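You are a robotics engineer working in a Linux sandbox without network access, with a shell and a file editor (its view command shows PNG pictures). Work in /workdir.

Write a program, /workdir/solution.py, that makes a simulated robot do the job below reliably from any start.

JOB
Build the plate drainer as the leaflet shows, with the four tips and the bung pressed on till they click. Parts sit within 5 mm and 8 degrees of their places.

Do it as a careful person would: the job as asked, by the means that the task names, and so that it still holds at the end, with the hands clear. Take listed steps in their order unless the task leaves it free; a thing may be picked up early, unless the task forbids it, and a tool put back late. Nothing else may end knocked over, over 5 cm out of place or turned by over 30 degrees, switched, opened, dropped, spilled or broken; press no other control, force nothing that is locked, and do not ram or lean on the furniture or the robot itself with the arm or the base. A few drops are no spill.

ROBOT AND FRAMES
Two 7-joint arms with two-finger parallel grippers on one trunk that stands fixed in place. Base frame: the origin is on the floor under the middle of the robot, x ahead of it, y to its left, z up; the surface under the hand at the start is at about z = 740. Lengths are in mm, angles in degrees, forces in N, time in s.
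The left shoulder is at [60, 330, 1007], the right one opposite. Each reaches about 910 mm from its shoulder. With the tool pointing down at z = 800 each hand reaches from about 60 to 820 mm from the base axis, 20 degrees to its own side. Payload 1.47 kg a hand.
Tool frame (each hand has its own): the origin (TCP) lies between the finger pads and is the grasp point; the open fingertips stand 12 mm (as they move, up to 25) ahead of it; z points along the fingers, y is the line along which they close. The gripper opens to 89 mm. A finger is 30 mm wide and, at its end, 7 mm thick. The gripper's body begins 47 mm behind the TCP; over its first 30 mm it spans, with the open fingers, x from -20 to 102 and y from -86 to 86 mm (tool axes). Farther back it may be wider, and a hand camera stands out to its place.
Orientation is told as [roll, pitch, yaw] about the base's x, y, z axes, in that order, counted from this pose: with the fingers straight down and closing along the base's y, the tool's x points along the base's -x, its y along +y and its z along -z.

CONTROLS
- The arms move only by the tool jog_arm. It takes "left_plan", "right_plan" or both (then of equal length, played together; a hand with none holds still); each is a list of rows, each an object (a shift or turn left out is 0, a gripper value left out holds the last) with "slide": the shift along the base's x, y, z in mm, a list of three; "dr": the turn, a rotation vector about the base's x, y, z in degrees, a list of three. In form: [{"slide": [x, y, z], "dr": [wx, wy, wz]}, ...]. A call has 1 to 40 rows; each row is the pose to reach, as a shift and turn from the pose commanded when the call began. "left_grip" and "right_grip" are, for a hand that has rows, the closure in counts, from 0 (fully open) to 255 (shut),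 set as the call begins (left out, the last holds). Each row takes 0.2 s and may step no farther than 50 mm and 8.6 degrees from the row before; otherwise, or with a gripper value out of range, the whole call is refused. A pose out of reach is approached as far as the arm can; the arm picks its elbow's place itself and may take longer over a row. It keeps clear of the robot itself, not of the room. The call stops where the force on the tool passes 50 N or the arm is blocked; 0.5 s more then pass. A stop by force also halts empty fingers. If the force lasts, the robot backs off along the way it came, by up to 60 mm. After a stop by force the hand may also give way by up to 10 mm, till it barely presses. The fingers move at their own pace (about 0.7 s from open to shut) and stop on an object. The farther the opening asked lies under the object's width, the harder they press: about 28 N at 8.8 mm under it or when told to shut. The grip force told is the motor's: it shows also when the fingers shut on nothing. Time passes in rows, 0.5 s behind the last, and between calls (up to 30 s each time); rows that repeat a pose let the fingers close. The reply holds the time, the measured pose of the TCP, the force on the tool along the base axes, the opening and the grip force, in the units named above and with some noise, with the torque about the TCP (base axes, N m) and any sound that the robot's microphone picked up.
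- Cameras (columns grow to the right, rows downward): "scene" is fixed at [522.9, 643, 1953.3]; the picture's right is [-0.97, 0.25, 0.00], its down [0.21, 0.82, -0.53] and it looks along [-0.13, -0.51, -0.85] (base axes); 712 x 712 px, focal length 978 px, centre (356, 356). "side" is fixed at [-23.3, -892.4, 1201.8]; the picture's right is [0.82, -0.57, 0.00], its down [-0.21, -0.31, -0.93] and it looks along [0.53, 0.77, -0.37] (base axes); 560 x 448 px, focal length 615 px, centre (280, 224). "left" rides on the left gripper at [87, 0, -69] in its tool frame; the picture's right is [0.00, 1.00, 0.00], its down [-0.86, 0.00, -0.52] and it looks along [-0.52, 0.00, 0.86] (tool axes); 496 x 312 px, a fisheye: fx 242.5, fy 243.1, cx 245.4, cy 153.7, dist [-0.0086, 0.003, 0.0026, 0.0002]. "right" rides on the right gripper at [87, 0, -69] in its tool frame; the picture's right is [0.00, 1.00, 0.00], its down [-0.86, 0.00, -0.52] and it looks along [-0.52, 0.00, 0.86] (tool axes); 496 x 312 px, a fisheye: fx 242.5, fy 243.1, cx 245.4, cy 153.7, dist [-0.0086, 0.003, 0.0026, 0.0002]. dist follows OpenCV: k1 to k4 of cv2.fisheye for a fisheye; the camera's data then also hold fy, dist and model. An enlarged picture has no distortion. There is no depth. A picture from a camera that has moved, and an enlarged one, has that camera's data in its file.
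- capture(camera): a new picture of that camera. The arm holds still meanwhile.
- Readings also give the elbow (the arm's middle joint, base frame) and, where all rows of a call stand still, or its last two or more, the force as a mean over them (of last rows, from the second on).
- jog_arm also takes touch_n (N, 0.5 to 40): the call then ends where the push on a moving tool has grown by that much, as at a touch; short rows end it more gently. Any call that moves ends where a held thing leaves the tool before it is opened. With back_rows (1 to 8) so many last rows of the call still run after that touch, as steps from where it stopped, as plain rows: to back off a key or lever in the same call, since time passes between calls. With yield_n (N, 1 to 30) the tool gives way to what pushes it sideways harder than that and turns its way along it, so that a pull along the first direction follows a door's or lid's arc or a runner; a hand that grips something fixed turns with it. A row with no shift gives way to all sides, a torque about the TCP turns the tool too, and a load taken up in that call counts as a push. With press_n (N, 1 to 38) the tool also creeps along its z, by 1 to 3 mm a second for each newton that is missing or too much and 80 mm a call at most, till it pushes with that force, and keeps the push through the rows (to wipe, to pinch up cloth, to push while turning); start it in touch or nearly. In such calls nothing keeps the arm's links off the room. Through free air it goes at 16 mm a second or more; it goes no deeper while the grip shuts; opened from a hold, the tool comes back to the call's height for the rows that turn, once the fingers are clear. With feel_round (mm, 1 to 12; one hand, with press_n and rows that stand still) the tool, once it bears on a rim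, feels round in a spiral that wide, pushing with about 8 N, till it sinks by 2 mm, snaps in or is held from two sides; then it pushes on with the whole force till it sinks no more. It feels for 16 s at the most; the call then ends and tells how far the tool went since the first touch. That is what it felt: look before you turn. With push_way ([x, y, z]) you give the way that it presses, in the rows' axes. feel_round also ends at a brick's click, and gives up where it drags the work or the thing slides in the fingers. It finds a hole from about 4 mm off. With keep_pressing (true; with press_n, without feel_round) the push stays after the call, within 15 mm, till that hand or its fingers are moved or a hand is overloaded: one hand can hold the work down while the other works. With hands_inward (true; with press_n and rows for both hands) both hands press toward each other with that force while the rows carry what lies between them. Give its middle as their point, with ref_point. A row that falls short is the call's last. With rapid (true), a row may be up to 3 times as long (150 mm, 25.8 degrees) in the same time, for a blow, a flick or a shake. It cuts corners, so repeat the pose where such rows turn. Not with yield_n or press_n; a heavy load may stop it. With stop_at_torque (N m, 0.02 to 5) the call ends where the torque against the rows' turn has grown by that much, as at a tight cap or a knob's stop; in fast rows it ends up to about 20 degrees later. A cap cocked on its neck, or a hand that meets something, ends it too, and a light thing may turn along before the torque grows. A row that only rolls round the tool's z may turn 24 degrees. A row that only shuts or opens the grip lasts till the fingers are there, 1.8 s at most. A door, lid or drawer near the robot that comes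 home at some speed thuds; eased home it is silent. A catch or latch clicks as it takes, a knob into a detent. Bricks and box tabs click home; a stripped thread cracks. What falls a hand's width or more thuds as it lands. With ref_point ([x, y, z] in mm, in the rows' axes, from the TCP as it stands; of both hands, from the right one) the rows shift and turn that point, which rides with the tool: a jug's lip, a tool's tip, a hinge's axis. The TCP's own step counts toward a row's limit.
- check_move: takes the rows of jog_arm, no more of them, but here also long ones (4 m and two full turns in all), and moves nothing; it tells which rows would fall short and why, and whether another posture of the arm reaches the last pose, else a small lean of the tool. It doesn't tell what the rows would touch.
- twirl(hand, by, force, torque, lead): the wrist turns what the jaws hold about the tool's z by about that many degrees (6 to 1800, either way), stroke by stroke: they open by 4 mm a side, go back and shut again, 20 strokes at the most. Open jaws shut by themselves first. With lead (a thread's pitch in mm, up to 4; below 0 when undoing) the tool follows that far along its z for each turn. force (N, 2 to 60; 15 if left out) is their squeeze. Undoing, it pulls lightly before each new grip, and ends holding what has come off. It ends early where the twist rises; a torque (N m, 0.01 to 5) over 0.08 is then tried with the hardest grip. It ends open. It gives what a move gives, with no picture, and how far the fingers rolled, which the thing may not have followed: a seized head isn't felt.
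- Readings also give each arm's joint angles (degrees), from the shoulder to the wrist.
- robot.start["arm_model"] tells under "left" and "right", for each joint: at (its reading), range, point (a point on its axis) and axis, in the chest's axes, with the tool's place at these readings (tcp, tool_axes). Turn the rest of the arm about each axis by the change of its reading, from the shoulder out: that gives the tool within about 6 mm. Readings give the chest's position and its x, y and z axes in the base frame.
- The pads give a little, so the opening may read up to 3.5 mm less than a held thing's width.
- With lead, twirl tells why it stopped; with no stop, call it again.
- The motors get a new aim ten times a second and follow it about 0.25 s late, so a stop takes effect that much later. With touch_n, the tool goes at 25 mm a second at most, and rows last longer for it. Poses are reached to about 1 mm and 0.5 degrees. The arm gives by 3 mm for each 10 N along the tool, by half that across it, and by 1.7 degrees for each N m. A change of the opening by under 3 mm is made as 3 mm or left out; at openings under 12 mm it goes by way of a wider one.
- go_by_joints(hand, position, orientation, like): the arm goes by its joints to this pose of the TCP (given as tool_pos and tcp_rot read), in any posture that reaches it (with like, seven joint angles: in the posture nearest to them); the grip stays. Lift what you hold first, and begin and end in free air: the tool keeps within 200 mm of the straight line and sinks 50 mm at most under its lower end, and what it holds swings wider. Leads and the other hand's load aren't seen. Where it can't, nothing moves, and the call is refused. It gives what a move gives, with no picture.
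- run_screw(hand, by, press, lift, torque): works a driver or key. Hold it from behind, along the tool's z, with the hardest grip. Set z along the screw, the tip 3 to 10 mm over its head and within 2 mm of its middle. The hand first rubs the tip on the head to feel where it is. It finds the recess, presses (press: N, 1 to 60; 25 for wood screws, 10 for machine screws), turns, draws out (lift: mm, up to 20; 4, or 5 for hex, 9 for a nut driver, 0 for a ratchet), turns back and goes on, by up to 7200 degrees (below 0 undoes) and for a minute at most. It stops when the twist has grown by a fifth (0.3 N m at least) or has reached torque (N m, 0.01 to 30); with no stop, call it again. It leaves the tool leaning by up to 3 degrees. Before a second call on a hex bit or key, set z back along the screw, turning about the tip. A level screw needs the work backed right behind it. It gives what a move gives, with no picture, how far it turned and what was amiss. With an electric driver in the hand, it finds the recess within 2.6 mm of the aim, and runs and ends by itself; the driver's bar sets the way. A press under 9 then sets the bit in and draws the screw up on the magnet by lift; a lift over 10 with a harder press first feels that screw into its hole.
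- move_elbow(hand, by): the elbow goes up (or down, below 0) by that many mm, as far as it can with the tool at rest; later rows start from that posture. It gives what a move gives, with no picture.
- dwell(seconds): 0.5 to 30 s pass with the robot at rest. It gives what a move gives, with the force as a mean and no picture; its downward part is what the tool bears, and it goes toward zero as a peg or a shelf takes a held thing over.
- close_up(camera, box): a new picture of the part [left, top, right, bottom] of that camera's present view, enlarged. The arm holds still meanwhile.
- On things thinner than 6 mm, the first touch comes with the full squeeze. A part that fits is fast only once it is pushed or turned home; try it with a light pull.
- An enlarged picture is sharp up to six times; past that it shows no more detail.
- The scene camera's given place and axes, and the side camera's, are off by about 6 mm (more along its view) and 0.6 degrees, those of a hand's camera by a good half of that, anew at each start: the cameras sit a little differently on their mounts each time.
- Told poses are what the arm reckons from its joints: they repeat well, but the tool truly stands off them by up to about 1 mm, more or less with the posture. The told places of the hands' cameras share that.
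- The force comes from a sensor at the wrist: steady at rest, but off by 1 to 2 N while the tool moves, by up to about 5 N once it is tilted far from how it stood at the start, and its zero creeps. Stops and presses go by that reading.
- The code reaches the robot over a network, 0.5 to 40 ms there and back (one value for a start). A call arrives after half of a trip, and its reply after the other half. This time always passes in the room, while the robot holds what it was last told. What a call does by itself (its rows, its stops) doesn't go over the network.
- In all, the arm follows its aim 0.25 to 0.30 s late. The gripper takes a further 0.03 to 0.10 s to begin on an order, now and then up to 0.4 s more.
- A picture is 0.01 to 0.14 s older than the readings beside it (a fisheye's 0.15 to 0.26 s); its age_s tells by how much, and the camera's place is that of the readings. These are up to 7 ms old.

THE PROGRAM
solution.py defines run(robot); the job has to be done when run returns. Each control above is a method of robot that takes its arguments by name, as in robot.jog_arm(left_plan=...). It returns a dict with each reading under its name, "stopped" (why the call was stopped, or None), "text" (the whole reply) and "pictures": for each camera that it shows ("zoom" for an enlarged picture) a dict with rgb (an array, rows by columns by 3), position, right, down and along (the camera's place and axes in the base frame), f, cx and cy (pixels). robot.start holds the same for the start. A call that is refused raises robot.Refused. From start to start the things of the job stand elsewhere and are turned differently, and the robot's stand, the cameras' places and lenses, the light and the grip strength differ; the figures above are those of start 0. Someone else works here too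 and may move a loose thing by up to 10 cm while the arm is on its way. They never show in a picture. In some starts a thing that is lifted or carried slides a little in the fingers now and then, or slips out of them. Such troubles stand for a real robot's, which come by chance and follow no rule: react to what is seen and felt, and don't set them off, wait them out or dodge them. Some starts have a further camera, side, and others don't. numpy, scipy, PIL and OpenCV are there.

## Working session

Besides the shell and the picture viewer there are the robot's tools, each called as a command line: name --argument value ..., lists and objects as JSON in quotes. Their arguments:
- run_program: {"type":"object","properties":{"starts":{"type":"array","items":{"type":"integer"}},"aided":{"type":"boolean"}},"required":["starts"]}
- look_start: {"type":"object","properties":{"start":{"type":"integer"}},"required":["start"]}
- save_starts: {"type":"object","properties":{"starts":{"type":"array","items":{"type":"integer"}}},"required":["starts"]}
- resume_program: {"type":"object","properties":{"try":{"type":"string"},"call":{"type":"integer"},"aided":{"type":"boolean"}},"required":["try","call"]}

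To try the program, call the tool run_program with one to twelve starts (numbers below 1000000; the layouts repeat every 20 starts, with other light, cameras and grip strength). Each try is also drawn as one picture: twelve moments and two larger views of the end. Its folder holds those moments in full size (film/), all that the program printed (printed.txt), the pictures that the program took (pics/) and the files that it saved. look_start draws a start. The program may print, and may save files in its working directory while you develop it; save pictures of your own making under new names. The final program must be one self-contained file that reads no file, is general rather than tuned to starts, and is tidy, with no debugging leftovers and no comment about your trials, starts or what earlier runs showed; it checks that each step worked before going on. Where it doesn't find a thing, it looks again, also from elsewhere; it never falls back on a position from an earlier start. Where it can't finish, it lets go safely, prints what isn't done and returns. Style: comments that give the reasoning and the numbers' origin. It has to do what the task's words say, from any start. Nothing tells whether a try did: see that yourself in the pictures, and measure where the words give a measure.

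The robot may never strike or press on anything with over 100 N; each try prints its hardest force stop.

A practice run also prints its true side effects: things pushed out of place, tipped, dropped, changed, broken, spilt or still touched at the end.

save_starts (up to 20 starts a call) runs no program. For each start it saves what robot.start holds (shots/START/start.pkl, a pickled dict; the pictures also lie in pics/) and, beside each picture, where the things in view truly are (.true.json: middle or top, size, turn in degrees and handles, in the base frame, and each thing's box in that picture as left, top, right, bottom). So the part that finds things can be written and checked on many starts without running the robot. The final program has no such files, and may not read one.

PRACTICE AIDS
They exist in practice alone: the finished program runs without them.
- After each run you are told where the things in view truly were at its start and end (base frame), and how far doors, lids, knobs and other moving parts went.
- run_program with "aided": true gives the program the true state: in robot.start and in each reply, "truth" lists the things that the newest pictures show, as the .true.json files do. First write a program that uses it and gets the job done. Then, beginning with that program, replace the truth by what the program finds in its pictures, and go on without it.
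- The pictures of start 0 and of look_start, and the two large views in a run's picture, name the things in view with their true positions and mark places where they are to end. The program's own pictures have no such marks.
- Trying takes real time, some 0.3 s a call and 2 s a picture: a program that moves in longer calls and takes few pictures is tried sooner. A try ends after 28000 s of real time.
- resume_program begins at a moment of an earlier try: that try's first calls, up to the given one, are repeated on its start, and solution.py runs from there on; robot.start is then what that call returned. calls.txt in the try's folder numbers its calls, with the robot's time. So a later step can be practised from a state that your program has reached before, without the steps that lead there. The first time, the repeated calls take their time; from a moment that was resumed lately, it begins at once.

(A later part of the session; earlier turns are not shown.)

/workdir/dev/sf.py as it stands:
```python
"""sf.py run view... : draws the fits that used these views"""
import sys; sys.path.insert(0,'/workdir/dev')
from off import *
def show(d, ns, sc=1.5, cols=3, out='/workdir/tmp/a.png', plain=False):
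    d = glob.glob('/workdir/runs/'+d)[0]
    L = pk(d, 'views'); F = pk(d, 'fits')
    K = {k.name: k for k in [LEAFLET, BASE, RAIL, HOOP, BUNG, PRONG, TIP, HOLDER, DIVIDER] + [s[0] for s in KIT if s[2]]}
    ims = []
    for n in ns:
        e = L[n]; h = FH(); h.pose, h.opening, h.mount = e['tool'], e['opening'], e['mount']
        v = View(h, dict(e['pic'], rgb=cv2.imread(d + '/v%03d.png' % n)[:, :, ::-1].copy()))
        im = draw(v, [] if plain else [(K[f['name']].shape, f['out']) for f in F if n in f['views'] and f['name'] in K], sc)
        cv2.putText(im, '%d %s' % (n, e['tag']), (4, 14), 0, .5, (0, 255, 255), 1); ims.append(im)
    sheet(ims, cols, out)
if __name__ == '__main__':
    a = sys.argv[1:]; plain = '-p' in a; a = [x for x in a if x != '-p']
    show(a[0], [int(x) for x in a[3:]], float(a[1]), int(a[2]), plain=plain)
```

View /workdir/tmp/b.png

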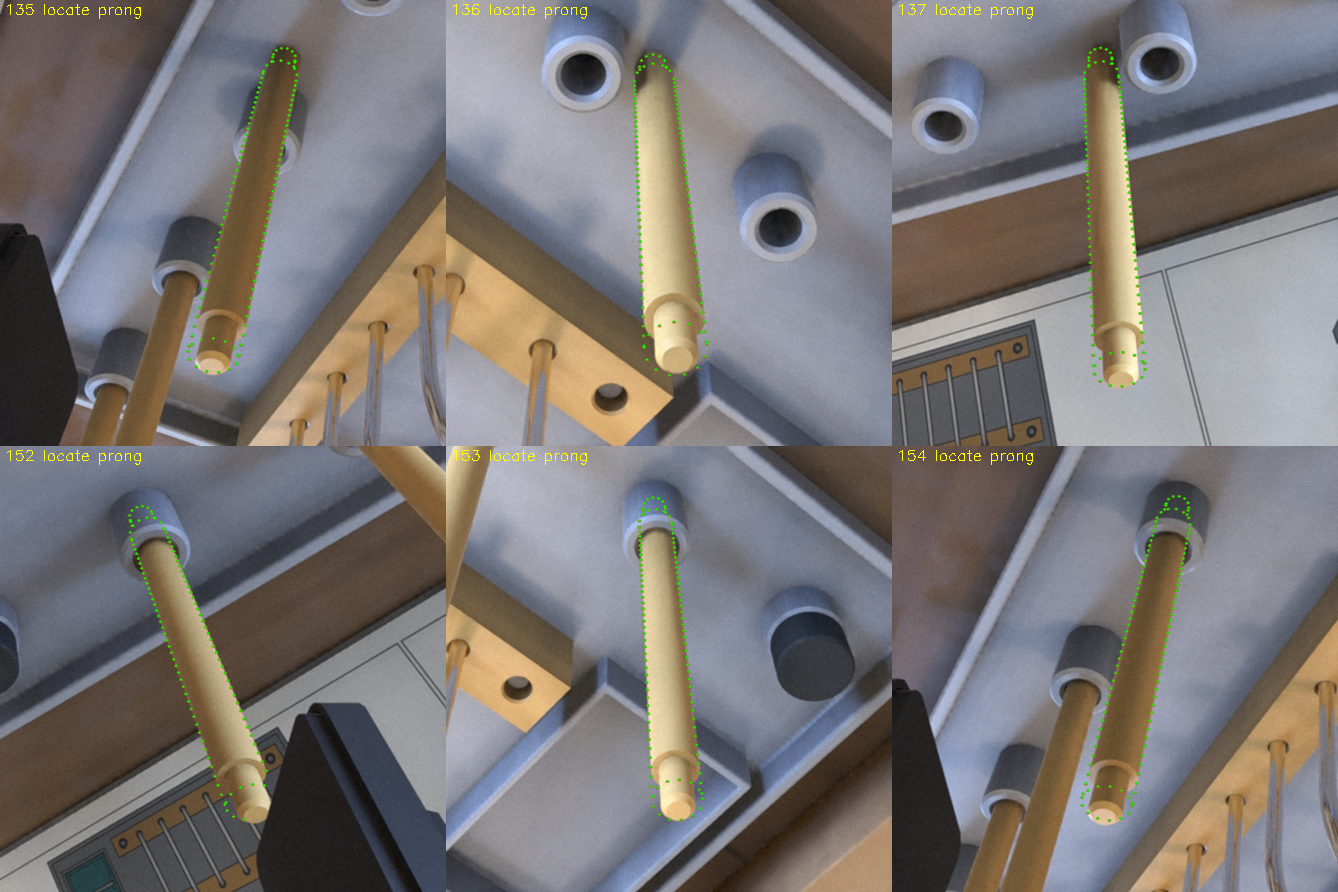

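View /workdir/tmp/a.png

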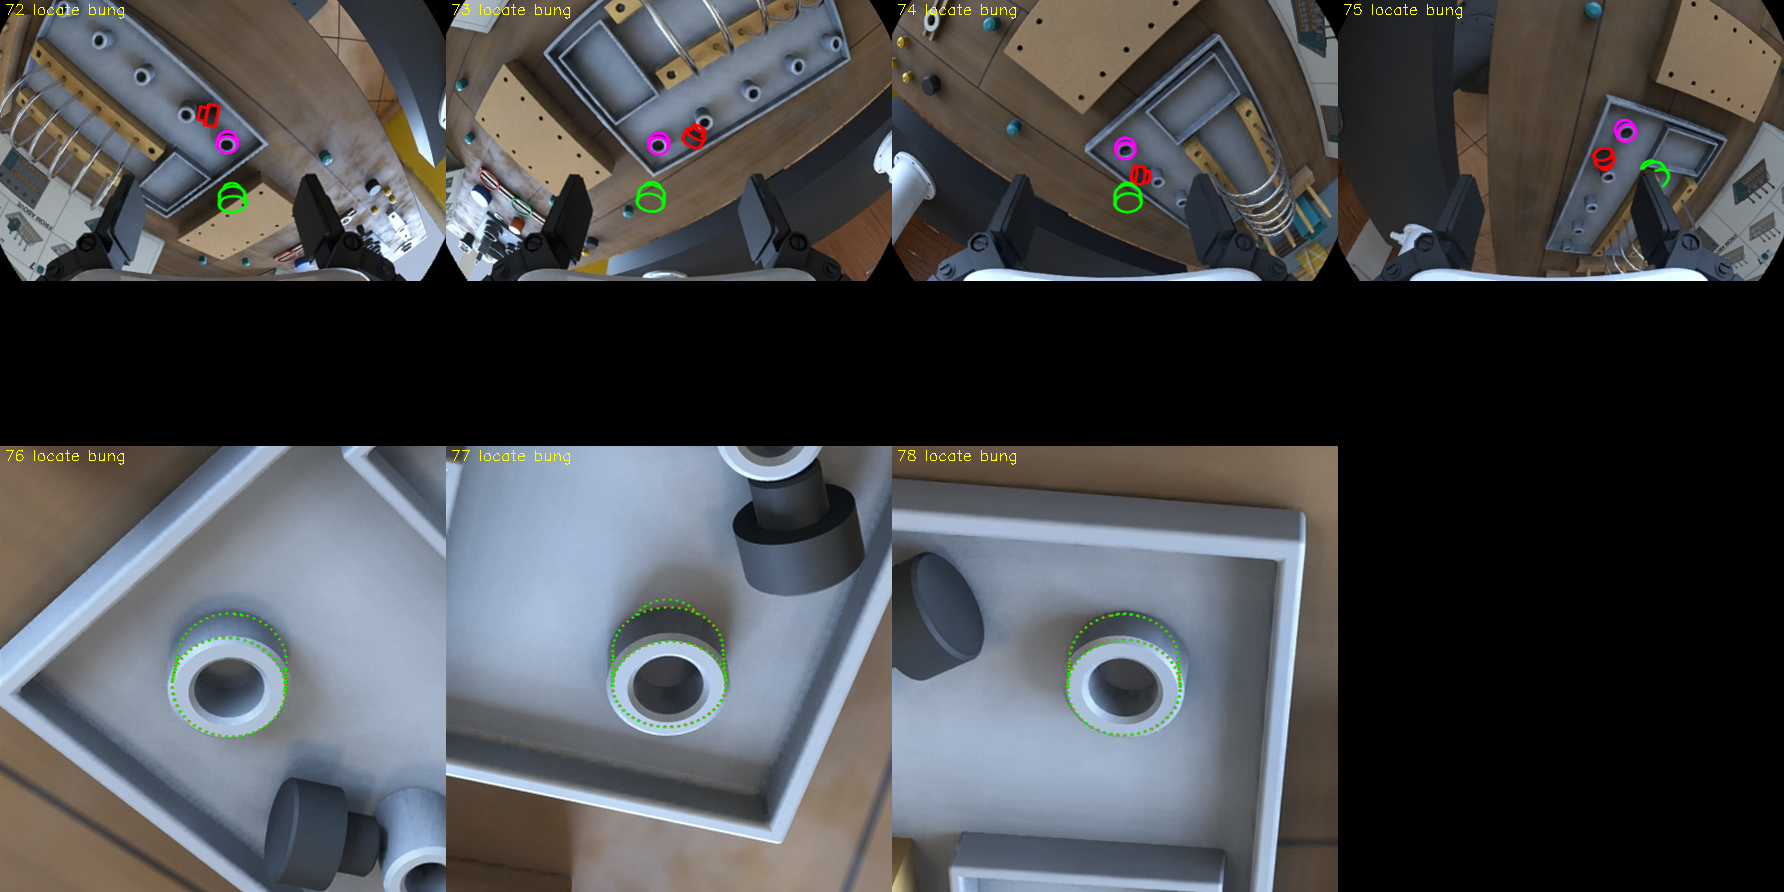

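```bash
cd /workdir && grep -n -B12 -A22 "go_by_joints was refused" runs/023_start1/log.txt | head -60 | cut -c1-250; grep -h "CALL check_move" runs/023_*/log.txt | cut -c1-260; grep -c "CALL go_by" runs/023_*/log.txt; grep -n -B3 "no hand can get" runs/023_start1/log.txt runs/023_start11/log.txt | grep snap | awk '{print $1,$3}' | tr '\n' ' '; cat tmp/x1.py
```

```text
570-   l t565.7 n4 [351.9, -120.9, 825.4] hd-103 ln0 miss [-0.4, -0.0, -0.0, 0.1, 0.1, 0.1] F [-0.3, 0.2, -0.1] op 21.1 J[6, 39, 58, 109, -40, 55, -19] P[465, 0, 45, -45]  
571-   look v107 left pick prong
572-     fit prong [107] sup 0.89 n 113 [-0.1, 0.2, 0.1, 0.0, 0.2, 0.0]
573-   l t567.0 n3 [351.5, -120.6, 805.0] hd-103 ln0 miss [-0.4, 0.3, 0.6, 0.1, -0.1, 0.0] F [0.6, -0.3, -0.1] op 21.1 J[7, 40, 56, 109, -42, 53, -18] P[462, 0, 42, -45]  
574-   l t568.9 n7 [351.5, -121.2, 785.5] hd-103 ln0 miss [0.1, 0.1, -0.7, -0.3, 0.2, 0.0] F [0.2, -0.5, -0.3] op 21.1 J[8, 42, 54, 109, -44, 51, -17] P[461, 0, 39, -46] {'touch_n': 3} 
575-   l t570.5 n2 [351.5, -121.2, 785.5] hd-103 ln0 miss [0.0, 0.1, -0.3, -0.2, 0.1, 0.0] F [0.2, -0.4, -0.3] op 9.6 J[8, 42, 54, 109, -44, 51, -17] P[461, 0, 39, -46]  
576-   l t572.0 n5 [351.5, -121.2, 797.3] hd-103 ln0 miss [0.0, 0.0, 0.0, -0.1, 0.0, 0.0] F [-0.1, -0.3, -0.4] op 9.6 J[8, 41, 55, 109, -42, 52, -18] P[462, 0, 41, -46] {'touch_n': 6} 
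577-== hand_over prong t=572
578-   CALL check_move [8.0, 41.5, 55.5, 109.8, -42.8, 52.4, -18.1] left hand would fall short: row 28, 29, 30, 31, 32, 33, 34, 35, 36, 37 (row 28: joint 7 at its end (1 is at the shoulder); short by 0.0 mm and 24.0 degrees; another posture of the ar
579-   l t574.2 n5 [351.5, -121.7, 909.3] hd-103 ln0 miss [0.5, -0.1, -0.2, -0.0, 0.0, 0.0] F [-0.1, -0.4, -0.6] op 9.6 J[0, 32, 66, 104, -33, 64, -23] P[484, 0, 57, -46]  
580-   CALL check_move [0.9, 32.9, 66.9, 104.9, -33.0, 64.8, -23.7] left hand would fall short: row 24, 25, 26 (row 24: joint 7 at its end (1 is at the shoulder); short by 0.0 mm and 21.0 degrees; another posture of the arm reaches the last pose)
581-   l t578.5 n18 [329.9, 500.3, 1029.4] hd30 ln0 miss [0.1, -0.3, 0.6, -0.1, -0.1, -0.2] F [-0.3, -0.4, -0.4] op 9.6 J[-137, 59, 132, 131, -39, 95, 39] P[363, 0, 75, -2]  
582:!! TROUBLE in hand_over go_by_joints was refused: it found no way there; nothing moved
583:PRINT Trying again: go_by_joints was refused: it found no way there; nothing moved.
584-== set_down prong t=578
585-   l t584.0 n21 [468.8, 348.3, 808.8] hd57 ln0 miss [0.2, 0.6, 0.4, 0.1, 0.0, -0.1] F [0.3, -0.4, -0.4] op 9.6 J[-85, 39, 83, 136, -53, 52, 93] P[337, 0, 34, 55]  
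586-   l t587.7 n16 [589.7, 126.4, 778.2] hd90 ln0 miss [-0.7, -0.3, -0.5, 0.0, -0.0, 0.4] F [0.2, -0.2, -0.7] op 9.6 J[-25, 51, 57, 101, -50, 57, 141] P[491, 0, 42, 110]  
587-   l t589.6 n7 [589.8, 126.7, 765.2] hd90 ln0 miss [-0.4, -0.2, -3.5, -0.0, -0.0, -0.1] F [0.3, -0.3, 0.1] op 9.6 J[-24, 52, 55, 101, -51, 56, 142] P[491, 0, 40, 111] {'touch_n': 3} ['stopped in row 7 (left hand): the force on the tool changed by
588-   l t590.7 n2 [589.8, 126.6, 765.4] hd90 ln0 miss [-0.1, -0.0, -0.2, 0.0, 0.0, -0.0] F [0.1, -0.4, 0.4] op 20.3 J[-24, 52, 55, 101, -51, 56, 142] P[491, 0, 40, 111]  
589-   l t592.3 n5 [589.7, 126.6, 795.2] hd90 ln0 miss [-0.0, -0.1, 0.1, 0.0, 0.0, -0.0] F [0.2, -0.4, -0.3] op 20.8 J[-25, 49, 57, 101, -48, 58, 140] P[492, 0, 44, 111]  
590-   l t593.8 n5 [589.6, 126.7, 908.9] hd90 ln0 miss [0.1, -0.1, 0.1, 0.0, 0.0, -0.0] F [0.5, -0.4, -0.3] op 20.3 J[-30, 40, 67, 96, -39, 70, 136] P[513, 0, 59, 111]  
591-== locate prong t=594
592-   snap 16
593-   l t595.5 n5 [530.1, 132.4, 908.6] hd120 ln0 miss [0.4, -0.1, 0.4, -0.1, -0.0, 0.2] F [0.0, -0.1, -0.5] op 88.3 J[-39, 27, 70, 111, -30, 61, 163] P[458, 0, 55, 142]  
594-   look v108 left locate prong
595-   l t598.2 n11 [632.0, 146.5, 909.0] hd40 ln0 miss [0.0, 0.6, 0.0, -0.0, -0.1, -0.2] F [0.0, -0.2, -0.7] op 88.3 J[-29, 50, 69, 85, -47, 77, 84] P[545, 0, 63, 57]  
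596-   look v109 left locate prong
597-   l t602.5 n18 [626.8, 46.2, 909.3] hd-40 ln0 miss [0.1, 0.4, -0.3, 0.0, -0.1, 0.1] F [-0.1, -0.5, -0.7] op 88.3 J[-14, 61, 76, 73, -58, 86, 13] P[577, 0, 67, -13]  
598-   look v110 left locate prong
599-   l t605.2 n11 [524.1, 71.1, 909.4] hd-120 ln0 miss [-0.4, 0.3, -0.4, 0.4, 0.2, -0.3] F [0.2, -0.4, -0.4] op 88.3 J[-35, 64, 93, 103, -64, 87, -51] P[477, 0, 56, -90]  
600-   look v111 left locate prong
601-   guesses [('0.70', [589, 99, 747]), ('0.66', [588, 112, 746]), ('0.61', [588, 89, 746])]
602-     fallen prong [108, 109, 110, 111] sup 0.61 n 469 [589.7, 99.8, 744.3] tilt 90
603-     fallen prong [108, 109, 110, 111] sup 0.54 n 465 [589.6, 110.7, 744.2] tilt 90
604-     fallen prong [108, 109, 110, 111] sup 0.50 n 468 [589.8, 89.7, 744.2] tilt 90
605-     fallen prong [108, 109, 110, 111] sup 0.61 n 466 [589.7, 99.8, 744.3] tilt 90
   CALL check_move [97.3, -50.0, -63.4, 119.3, -43.3, 89.0, -133.8] left hand would fall short: row 24, 25, 26, 27, 28 (row 24: the arm would meet the robot's body; short by 3.0 mm and 120.0 degrees; another posture of the arm reaches the last pose)
   CALL check_move [38.9, -7.0, -10.3, 120.7, -1.4, 66.1, -150.7] right hand would fall short: row 24, 25, 26, 27, 28 (row 24: the arm would meet the robot's body; short by 5.0 mm and 114.0 degrees; another posture of the arm reaches the last pose)
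   CALL check_move [8.0, 41.5, 55.5, 109.8, -42.8, 52.4, -18.1] left hand would fall short: row 28, 29, 30, 31, 32, 33, 34, 35, 36, 37 (row 28: joint 7 at its end (1 is at the shoulder); short by 0.0 mm and 24.0 degrees; another posture of the arm reaches the 
   CALL check_move [0.9, 32.9, 66.9, 104.9, -33.0, 64.8, -23.7] left hand would fall short: row 24, 25, 26 (row 24: joint 7 at its end (1 is at the shoulder); short by 0.0 mm and 21.0 degrees; another posture of the arm reaches the last pose)
   CALL check_move [49.1, 17.6, -18.6, 105.4, 6.5, 58.0, -132.0] right hand would fall short: row 23, 24, 25 (row 23: the arm would meet the robot's body; short by 6.0 mm and 104.0 degrees; another posture of the arm reaches the last pose)
   CALL check_move [-30.7, -31.4, -1.2, 135.4, -0.7, 76.0, -1.4] left hand would fall short: row 17, 18, 19, 20, 21, 22, 23, 24, 25, 26 (row 17: the arm is stretched; short by 7.0 mm and 8.0 degrees; another posture of the arm reaches the last pose)
   CALL check_move [-30.7, -31.4, -1.2, 135.4, -0.7, 76.0, -1.4] left hand would fall short: row 17, 18, 19, 20, 21, 22, 23, 24, 25, 26 (row 17: the arm is stretched; short by 7.0 mm and 8.0 degrees; another posture of the arm reaches the last pose)
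   CALL check_move [-89.9, -15.8, 129.7, 113.6, 14.5, 56.9, -127.0] right hand would fall short: row 23, 24, 25 (row 23: the arm would meet the robot's body; short by 7.0 mm and 103.0 degrees; another posture of the arm reaches the last pose)
   CALL check_move [51.4, -8.1, -22.1, 118.8, -3.3, 68.7, -149.3] left hand would fall short: row 24, 25, 26, 27, 28 (row 24: the arm would meet the robot's body; short by 5.0 mm and 114.0 degrees; another posture of the arm reaches the last pose)
   CALL check_move [90.1, -45.9, -55.5, 118.9, -36.4, 91.1, -136.0] right hand would fall short: row 24, 25, 26, 27, 28 (row 24: the arm would meet the robot's body; short by 3.0 mm and 119.0 degrees; another posture of the arm reaches the last pose)
   CALL check_move [-12.7, -19.5, 50.3, 139.6, 18.7, 54.5, -155.3] left hand would fall short: row 24, 25, 26, 27, 28 (row 24: the arm would meet the robot's body; short by 5.0 mm and 112.0 degrees; another posture of the arm reaches the last pose)
   CALL check_move [16.1, -26.5, 4.9, 152.2, 2.6, 54.2, -141.3] right hand would fall short: row 23, 24, 25 (row 23: the arm would meet the robot's body; short by 4.0 mm and 106.0 degrees; another posture of the arm reaches the last pose)
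   CALL check_move [-76.9, 57.2, 121.0, 149.1, -48.1, 75.7, -83.9] right hand would fall short: row 23, 24, 25 (row 23: the arm would meet the robot's body; short by 5.0 mm and 104.0 degrees; another posture of the arm reaches the last pose)
   CALL check_move [-48.7, 17.3, 91.8, 126.4, -20.9, 56.0, -124.7] left hand would fall short: row 24, 25, 26, 27, 28 (row 24: the arm would meet the robot's body; short by 6.0 mm and 112.0 degrees; another posture of the arm reaches the last pose)
   CALL check_move [1.4, 37.3, 46.1, 86.2, -28.2, 68.3, -108.2] right hand would fall short: row 12, 13, 14, 15, 16, 17, 18, 19, 20, 21 (row 12: joint 7 at its end (1 is at the shoulder); short by 2.0 mm and 105.0 degrees; another posture of the arm reaches th
   CALL check_move [1.4, 37.3, 46.1, 86.2, -28.2, 68.3, -108.2] right hand would fall short: row 23, 24, 25 (row 23: the arm would meet the robot's body; short by 7.0 mm and 104.0 degrees; another posture of the arm reaches the last pose)
   CALL check_move [-28.9, -31.3, -2.6, 135.3, -1.3, 76.0, -1.0] right hand would fall short: row 23, 24, 25 (row 23: joint 7 at its end (1 is at the shoulder); short by 1.0 mm and 23.0 degrees; another posture of the arm reaches the last pose)
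   CALL check_move [-30.5, -31.3, -1.4, 135.4, -0.6, 76.0, -1.6] right hand would fall short: row 23, 24, 25 (row 23: joint 7 at its end (1 is at the shoulder); short by 1.0 mm and 23.0 degrees; another posture of the arm reaches the last pose)
   CALL check_move [104.0, -41.6, -100.0, 132.8, 54.2, 55.1, 85.8] left hand would fall short: row 11, 12, 13, 16, 17, 18, 19, 21 (row 11: joint 1 at its end (1 is at the shoulder); short by 4.0 mm and 5.0 degrees; another posture of the arm reaches the last p
   CALL check_move [102.8, -40.8, -98.5, 132.8, 54.5, 55.7, 86.7] left hand would fall short: row 24, 25, 26, 27, 28, 29, 30, 32 (row 24: joint 6, 7 at its end (1 is at the shoulder); short by 2.0 mm and 87.0 degrees; another posture of the arm reaches the las
   CALL check_move [-60.6, -34.5, 22.1, 135.2, 12.6, 77.5, -15.1] left hand would fall short: row 24, 25, 26, 27, 28 (row 24: the arm would meet the robot's body; short by 1.0 mm and 27.0 degrees; another posture of the arm reaches the last pose)
   CALL check_move [-30.6, -31.5, -1.2, 135.4, -0.8, 76.1, -1.6] left hand would fall short: row 24, 25, 26, 27, 28 (row 24: the arm would meet the robot's body; short by 1.0 mm and 27.0 degrees; another posture of the arm reaches the last pose)
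   CALL check_move [-30.7, -31.5, -1.1, 135.4, -0.8, 76.1, -1.7] left hand would fall short: row 24, 25, 26, 27, 28 (row 24: the arm would meet the robot's body; short by 1.0 mm and 27.0 degrees; another posture of the arm reaches the last pose)
   CALL check_move [-30.7, -31.5, -1.1, 135.4, -0.8, 76.1, -1.7] left hand would fall short: row 24, 25, 26, 27, 28 (row 24: the arm would meet the robot's body; short by 1.0 mm and 27.0 degrees; another posture of the arm reaches the last pose)
   CALL check_move [-30.7, -31.5, -1.1, 135.4, -0.8, 76.1, -1.7] left hand would fall short: row 24, 25, 26, 27, 28 (row 24: the arm would meet the robot's body; short by 1.0 mm and 27.0 degrees; another posture of the arm reaches the last pose)
   CALL check_move [-30.7, -31.5, -1.1, 135.4, -0.8, 76.1, -1.6] left hand would fall short: row 24, 25, 26, 27, 28 (row 24: the arm would meet the robot's body; short by 1.0 mm and 28.0 degrees; another posture of the arm reaches the last pose)
   CALL check_move [-38.1, -31.3, 4.6, 135.1, 2.5, 76.4, -4.9] left hand would fall short: row 23, 24, 25, 26, 27, 28, 29, 30 (row 23: the arm would meet the robot's body; short by 1.0 mm and 27.0 degrees; another posture of the arm reaches the last pose)
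   CALL check_move [-31.6, -31.2, -0.4, 135.2, -0.2, 76.3, -2.1] left hand would fall short: row 23, 24, 25, 26, 27, 28, 29, 30 (row 23: the arm would meet the robot's body; short by 1.0 mm and 22.0 degrees; another posture of the arm reaches the last pose)
   CALL check_move [12.3, 8.3, 51.1, 120.6, -7.9, 54.4, -112.1] left hand would fall short: row 15, 16, 17, 18, 19, 20, 21 (row 15: joint 2, 7 at its end (1 is at the shoulder); short by 6.0 mm and 89.0 degrees; another posture of the arm reaches the last pose
   CALL check_move [12.3, 8.3, 51.1, 120.6, -7.9, 54.4, -112.1] left hand would fall short: row 24, 25, 26, 27, 28 (row 24: the arm would meet the robot's body; short by 7.0 mm and 105.0 degrees; another posture of the arm reaches the last pose)
   CALL check_move [35.6, -3.9, 29.5, 130.9, 2.8, 52.3, -116.5] left hand would fall short: row 15, 16, 17, 18, 19, 20, 21 (row 15: joint 2, 7 at its end (1 is at the shoulder); short by 6.0 mm and 89.0 degrees; another posture of the arm reaches the last pose
   CALL check_move [35.6, -3.9, 29.5, 130.9, 2.8, 52.3, -116.5] left hand would fall short: row 24, 25, 26, 27, 28 (row 24: the arm would meet the robot's body; short by 6.0 mm and 105.0 degrees; another posture of the arm reaches the last pose)
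   CALL check_move [33.1, 23.4, 25.5, 124.5, -17.0, 34.9, -74.0] left hand would fall short: row 18, 19, 20, 21, 22, 23, 24, 25 (row 18: joint 2, 7 at its end (1 is at the shoulder); short by 2.0 mm and 66.0 degrees; another posture of the arm reaches the last
   CALL check_move [28.1, 7.9, 31.5, 118.8, -4.9, 54.0, -82.5] left hand would fall short: row 23, 24, 25, 26, 27, 28, 29, 30, 31 (row 23: joint 2, 7 at its end (1 is at the shoulder); short by 3.0 mm and 62.0 degrees; another posture of the arm reaches the la
   CALL check_move [74.0, -25.1, -50.3, 121.6, -19.7, 75.8, -148.5] left hand would fall short: row 24, 25, 26, 27, 28 (row 24: the arm would meet the robot's body; short by 4.0 mm and 118.0 degrees; another posture of the arm reaches the last pose)
   CALL check_move [85.6, -23.3, -51.0, 116.5, -18.4, 79.2, -139.5] right hand would fall short: row 24, 25, 26, 27, 28 (row 24: the arm would meet the robot's body; short by 4.0 mm and 116.0 degrees; another posture of the arm reaches the last pose)
   CALL check_move [-15.6, 51.4, 67.3, 81.3, -47.3, 78.1, -107.2] right hand would fall short: row 23, 24, 25 (row 23: the arm would meet the robot's body; short by 7.0 mm and 105.0 degrees; another posture of the arm reaches the last pose)
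   CALL check_move [-11.1, 38.5, 32.9, 89.8, 2.1, 49.6, -74.3] right hand would fall short: row 16, 17, 18, 19, 20, 21 (row 16: joint 2, 7 at its end (1 is at the shoulder); short by 0.0 mm and 29.0 degrees; another posture of the arm reaches the last pose)
   CALL check_move [-11.3, 32.0, 34.6, 78.8, 3.8, 66.0, -71.1] right hand would fall short: row 25, 26, 27, 28, 29 (row 25: joint 2, 7 at its end (1 is at the shoulder); short by 1.0 mm and 24.0 degrees; another posture of the arm reaches the last pose)
   CALL check_move [2.0, -8.5, 8.9, 136.2, 1.9, 52.2, -150.3] left hand would fall short: row 23, 24, 25 (row 23: the arm would meet the robot's body; short by 4.0 mm and 107.0 degrees; another posture of the arm reaches the last pose)
   CALL check_move [41.2, -24.9, -26.9, 148.6, -13.4, 54.4, -135.5] left hand would fall short: row 15, 16, 17, 18, 19, 20 (row 15: joint 2, 7 at its end (1 is at the shoulder); short by 4.0 mm and 85.0 degrees; another posture of the arm reaches the last pose
   CALL check_move [41.2, -24.9, -26.9, 148.6, -13.4, 54.4, -135.5] left hand would fall short: row 23, 24, 25 (row 23: the arm would meet the robot's body; short by 4.0 mm and 107.0 degrees; another posture of the arm reaches the last pose)
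   CALL check_move [38.8, -25.1, -23.6, 149.4, -12.3, 54.5, -135.5] left hand would fall short: row 16, 17, 18, 19, 20, 21 (row 16: joint 7 at its end (1 is at the shoulder); short by 9.0 mm and 85.0 degrees; another posture of the arm reaches the last pose)
   CALL check_move [38.8, -25.1, -23.6, 149.4, -12.3, 54.5, -135.5] left hand would fall short: row 23, 24, 25 (row 23: the arm would meet the robot's body; short by 4.0 mm and 107.0 degrees; another posture of the arm reaches the last pose)
   CALL check_move [13.6, -22.8, 0.1, 149.4, 0.3, 53.6, -146.5] left hand would fall short: row 23, 24, 25 (row 23: the arm would meet the robot's body; short by 4.0 mm and 107.0 degrees; another posture of the arm reaches the last pose)
   CALL check_move [7.5, -20.7, 6.5, 147.5, 3.2, 53.2, -148.5] left hand would fall short: row 23, 24, 25 (row 23: the arm would meet the robot's body; short by 4.0 mm and 107.0 degrees; another posture of the arm reaches the last pose)
   CALL check_move [70.1, -25.3, -41.5, 125.1, -17.0, 75.0, -144.0] left hand would fall short: row 24, 25, 26, 27, 28 (row 24: the arm would meet the robot's body; short by 4.0 mm and 117.0 degrees; another posture of the arm reaches the last pose)
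   CALL check_move [45.5, -14.2, -7.1, 116.4, -1.7, 77.6, -141.0] right hand would fall short: row 24, 25, 26, 27, 28 (row 24: the arm would meet the robot's body; short by 5.0 mm and 111.0 degrees; another posture of the arm reaches the last pose)
   CALL check_move [-82.1, -25.9, 139.2, 99.5, 18.8, 61.7, -129.3] left hand would fall short: row 24, 25, 26, 27, 28 (row 24: the arm would meet the robot's body; short by 7.0 mm and 102.0 degrees; another posture of the arm reaches the last pose)
runs/023_start1/log.txt:14
runs/023_start11/log.txt:26
runs/023_start12/log.txt:20
runs/023_start13/log.txt:7
runs/023_start1/log.txt-959- 29 runs/023_start1/log.txt-963- 30 runs/023_start1/log.txt-967- 31 runs/023_start1/log.txt-971- 32 runs/023_start1/log.txt-975- 33 runs/023_start1/log.txt-979- 34 runs/023_start1/log.txt-983- 35 runs/023_start1/log.txt-1037- 38 runs/023_start1/log.txt-1041- 39 runs/023_start1/log.txt-1045- 40 runs/023_start1/log.txt-1049- 41 runs/023_start1/log.txt-1053- 42 runs/023_start1/log.txt-1057- 43 runs/023_start1/log.txt-1061- 44 runs/023_start1/log.txt-1328- 53 runs/023_start1/log.txt-1332- 54 runs/023_start1/log.txt-1336- 55 runs/023_start1/log.txt-1340- 56 runs/023_start1/log.txt-1344- 57 runs/023_start1/log.txt-1348- 58 runs/023_start1/log.txt-1352- 59 runs/023_start11/log.txt-421- 10 runs/023_start11/log.txt-425- 11 runs/023_start11/log.txt-429- 12 runs/023_start11/log.txt-433- 13 runs/023_start11/log.txt-437- 14 runs/023_start11/log.txt-441- 15 runs/023_start11/log.txt-445- 16 runs/023_start11/log.txt-859- 31 runs/023_start11/log.txt-863- 32 runs/023_start11/log.txt-867- 33 runs/023_start11/log.txt-871- 34 runs/023_start11/log.txt-875- 35 runs/023_start11/log.txt-879- 36 runs/023_start11/log.txt-883- 37 # Monte Carlo cases: generate once, replay later.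  usage: x1.py gen | run kind [ids]
import sys; sys.path.insert(0,'dev')
from mock import *
REST={'rail':[(90,0,0)],'hoop':[(90,0,0)],'bung':[(90,0,0),(90,0,0),(180,0,0)],'prong':[(90,0,0)],'tip':[(90,0,0),(90,0,0),(180,0,0)],'holder':[(90,0,0),(0,90,0)],'divider':[(90,0,0)]}
sts=sorted(int(f[9:-4]) for f in glob.glob('tmp/scene*.pkl'))
def case(name,rep):
    rng=np.random.default_rng([rep,len(name),ord(name[0])])
    st=rng.choice(sts); j=scene_job(st); kind=KINDS[name]; seats=list(itertools.chain(*j.scene.steps))
    seat=rng.choice([s for s in seats if s.kind is kind])
    for s in seats[:seats.index(seat)]: s.take(j.scene.loose(s.kind)[0])
    part=j.scene.loose(kind)[0]; ter=j.scene.terrain(part); r=REST[name][rep%len(REST[name])]
    while 1:
        p=part.middle+rng.random()*(seat.pose[:3,3]-part.middle)+rng.normal(size=3)*50
        T=flat(*p[:2],800,rng.uniform(0,360))@pose(turn=r)@pose(-kind.shape.middle)
        P=apply(T,kind.shape.skin(4)); h=read(ter,P)
        if np.ptp(h)<1 and h.max()<770 and read(j.scene.safe,p): break
    T=raised(T,h.max()+(h.max()>741)-P[:,2].min()); j.note(part,T)
    return st,j,seat,part,T,ter
def picture(name,rep,st,part,T,ter,text=''):
    im=cv2.resize(cv2.cvtColor(np.clip((ter-740)*1.8+40,0,255).astype(np.uint8),cv2.COLOR_GRAY2BGR),None,fx=3,fy=3,interpolation=0)
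    for q in (apply(T,part.kind.shape.edges[:,:3])[:,:2]-GRID[0,0])/CELL*3+1.5: cv2.circle(im,q.astype(int),1,(0,0,255),-1)
    c=((T[:2,3]-GRID[0,0])/CELL*3).astype(int); im=cv2.copyMakeBorder(im,150,150,150,150,0)[c[1]:c[1]+300,c[0]:c[0]+300]
    im=np.ascontiguousarray(np.transpose(im,(1,0,2))[::-1,::-1]); cv2.putText(im,'%s#%d s%d %s'%(name,rep,st,text),(5,15),0,.5,(0,255,255)); return im
if __name__=='__main__':
  ims=[]
  for name in sys.argv[2:]:
    out=[]; ok=0; reps=eval(sys.argv[1])
    for rep in reps:
        st,j,seat,part,T,ter=case(name,rep); m=mock(j); t=time.time(); log=[]; plan=j.planner.plan
        def pl(seat):
            p=plan(seat)
            if p.grasp is None or getattr(p,'shove',None) is not None: log.append('SH'); return p
            log.append('%s%d%s(%.0f)'%(p.hand.name[0],tilt_of(p.part.pose@p.grasp.tool@DOWN)+.1,'H' if p.taker else 'S' if p.via is not None else '',p.cost)); return p
        j.planner.plan=pl
        try:
            for k in range(10):
                if seat.part is None: j.advance(seat)
        except (Trouble,Hopeless) as e:
            n=len(list(itertools.islice(j.planner.pinches(part,j.hands),50)))
            log.append('**'+str(e)[:12]+str(np.round(part.middle))+' pinches %d'%n)
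        if seat.part is None: ims.append(picture(name,rep,st,part,T,ter))
        else: ok+=1
        out.append('#%d '%rep+'>'.join(log)+' %.0fs'%(time.time()-t))
    print(name,'%d/%d'%(ok,len(reps)),' | '.join(out),flush=True)
  if ims: sheet(ims,5,'tmp/mc_%s.png'%sys.argv[2])
```

```bash
cd /workdir && cat dev/mock.py && grep -n "look v" runs/023_start1/log.txt | awk -F: '$1>1300 && $1<1330' ; grep -n "look v" runs/023_start1/log.txt | awk -F: '($1>940 && $1<960) || ($1>1020 && $1<1040)'; grep -n "look v" runs/023_start11/log.txt | awk -F: '($1>840 && $1<860)'
```

```text
"""A robot that moves perfectly and an eye that is always right: to try the logic without the simulator."""
import sys; sys.path.insert(0,'/workdir/dev'); sys.path.insert(0,'/workdir/tmp')
import off
from off import *
from u7 import scene_job
class Mock(Rb):
    def __init__(s, job): s.job, s.st, s.rows, s.width = job, job.hands[0].state, [], {}
    def jog_arm(s, **o):
        for h in s.job.hands:
            if h.name + '_plan' not in o: continue
            P = o[h.name + '_plan']; assert 1 <= len(P) <= 40, len(P)
            T0 = prev = h.aim
            for r in P:
                T = pose(T0[:3, 3] + r['slide']); T[:3, :3] = pose(turn=r['dr'])[:3, :3] @ T0[:3, :3]
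                d = twist(inv(prev) @ T); assert norm(d[:3]) <= 50 and norm(d[3:]) <= 8.6, d
                prev = T; s.rows.append((h, T, s.job.scene.held_by(h)))
                if s.watch: s.watch(h, T)
            s.st[h.name + '_tool_pos'] = T[:3, 3]; s.st[h.name + '_tcp_rot'] = Rotation.from_matrix(T[:3, :3] * (-1, 1, -1)).as_euler('xyz', degrees=True)
            s.st[h.name + '_joint angles'] = [0] * 6 + [h.roll(T) * h.roll_sign]
            if h.name + '_grip' in o: s.st[h.name + '_opening'] = 89.3 * (1 - o[h.name + '_grip'] / 255) or s.width[h]
        return dict(stopped=None, text='snap')
    watch = None
    def check_move(s, **o): return dict(text='ok')
    def capture(s, camera): return dict(pictures={camera: s.job.hands[0].lens})
    def close_up(s, camera, box): return dict(pictures={'zoom': s.job.hands[0].lens})
class FakeFit:
    def __init__(s, shape, T, views, play, axes=None, others=()): s.pose, s.support, s.seen, s.change = T, 0.9, 99, np.zeros(6)
def mock(j):
    m = Mock(j)
    for h in j.hands: h.robot = m
    off.Fit = FakeFit; off.shift_over_hole = lambda *a: np.zeros(3)
    grab = j.grab
    def g(hand, part, grasp): m.width[hand] = grasp.width; return grab(hand, part, grasp)
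    j.grab = g
    def locate(part):
        j.circle(part.middle, 4); T = part.pose; sh = part.kind.shape
        if not any(s.kind is part.kind and all(s.hosts) and s.holds(T) for s in j.scene.open_seats()):
            k = min((0, 90, 180), key=lambda a: abs(tilt_of(T) - a) - 20 * (a == 0 and part.kind.look is not None))
            T = pose(turn=(k - tilt_of(T)) * unit(np.cross(Z, T[:3, 2]))) @ T; T[:3, 3] += part.middle - apply(T, sh.middle)
            T = raised(T, TABLE - sh.underside(T)[:, 2].min())
        j.note(part, T)
    j.locate = locate
    return m
1302:   look v221 right locate holder
1304:   look v222 right locate holder
1306:   look v223 right locate holder
1308:   look v224 right locate holder
1319:   look v225 right locate holder
1321:   look v226 right locate holder
1323:   look v227 right locate holder
942:   look v170 left locate tip
950:   look v171 left locate tip
952:   look v172 left locate tip
954:   look v173 left locate tip
1028:   look v180 right locate tip
1030:   look v181 right locate tip
1032:   look v182 right locate tip
842:   look v148 right locate tip
850:   look v149 right locate tip
852:   look v150 right locate tip
854:   look v151 right locate tip
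```

```bash
cd /workdir && python3 dev/sf.py 023_start11 0.62 3 149 150 151 && cp tmp/a.png tmp/b.png && python3 dev/sf.py 023_start1 0.62 3 225 226 227 171 172 173 180 181 182 && python3 -c "
import cv2,numpy as np
a,b=cv2.imread('tmp/a.png'),cv2.imread('tmp/b.png'); cv2.imwrite('tmp/a.png',np.vstack([a,cv2.resize(b,(a.shape[1],b.shape[0]))]))"
```

```text
(no output)
```

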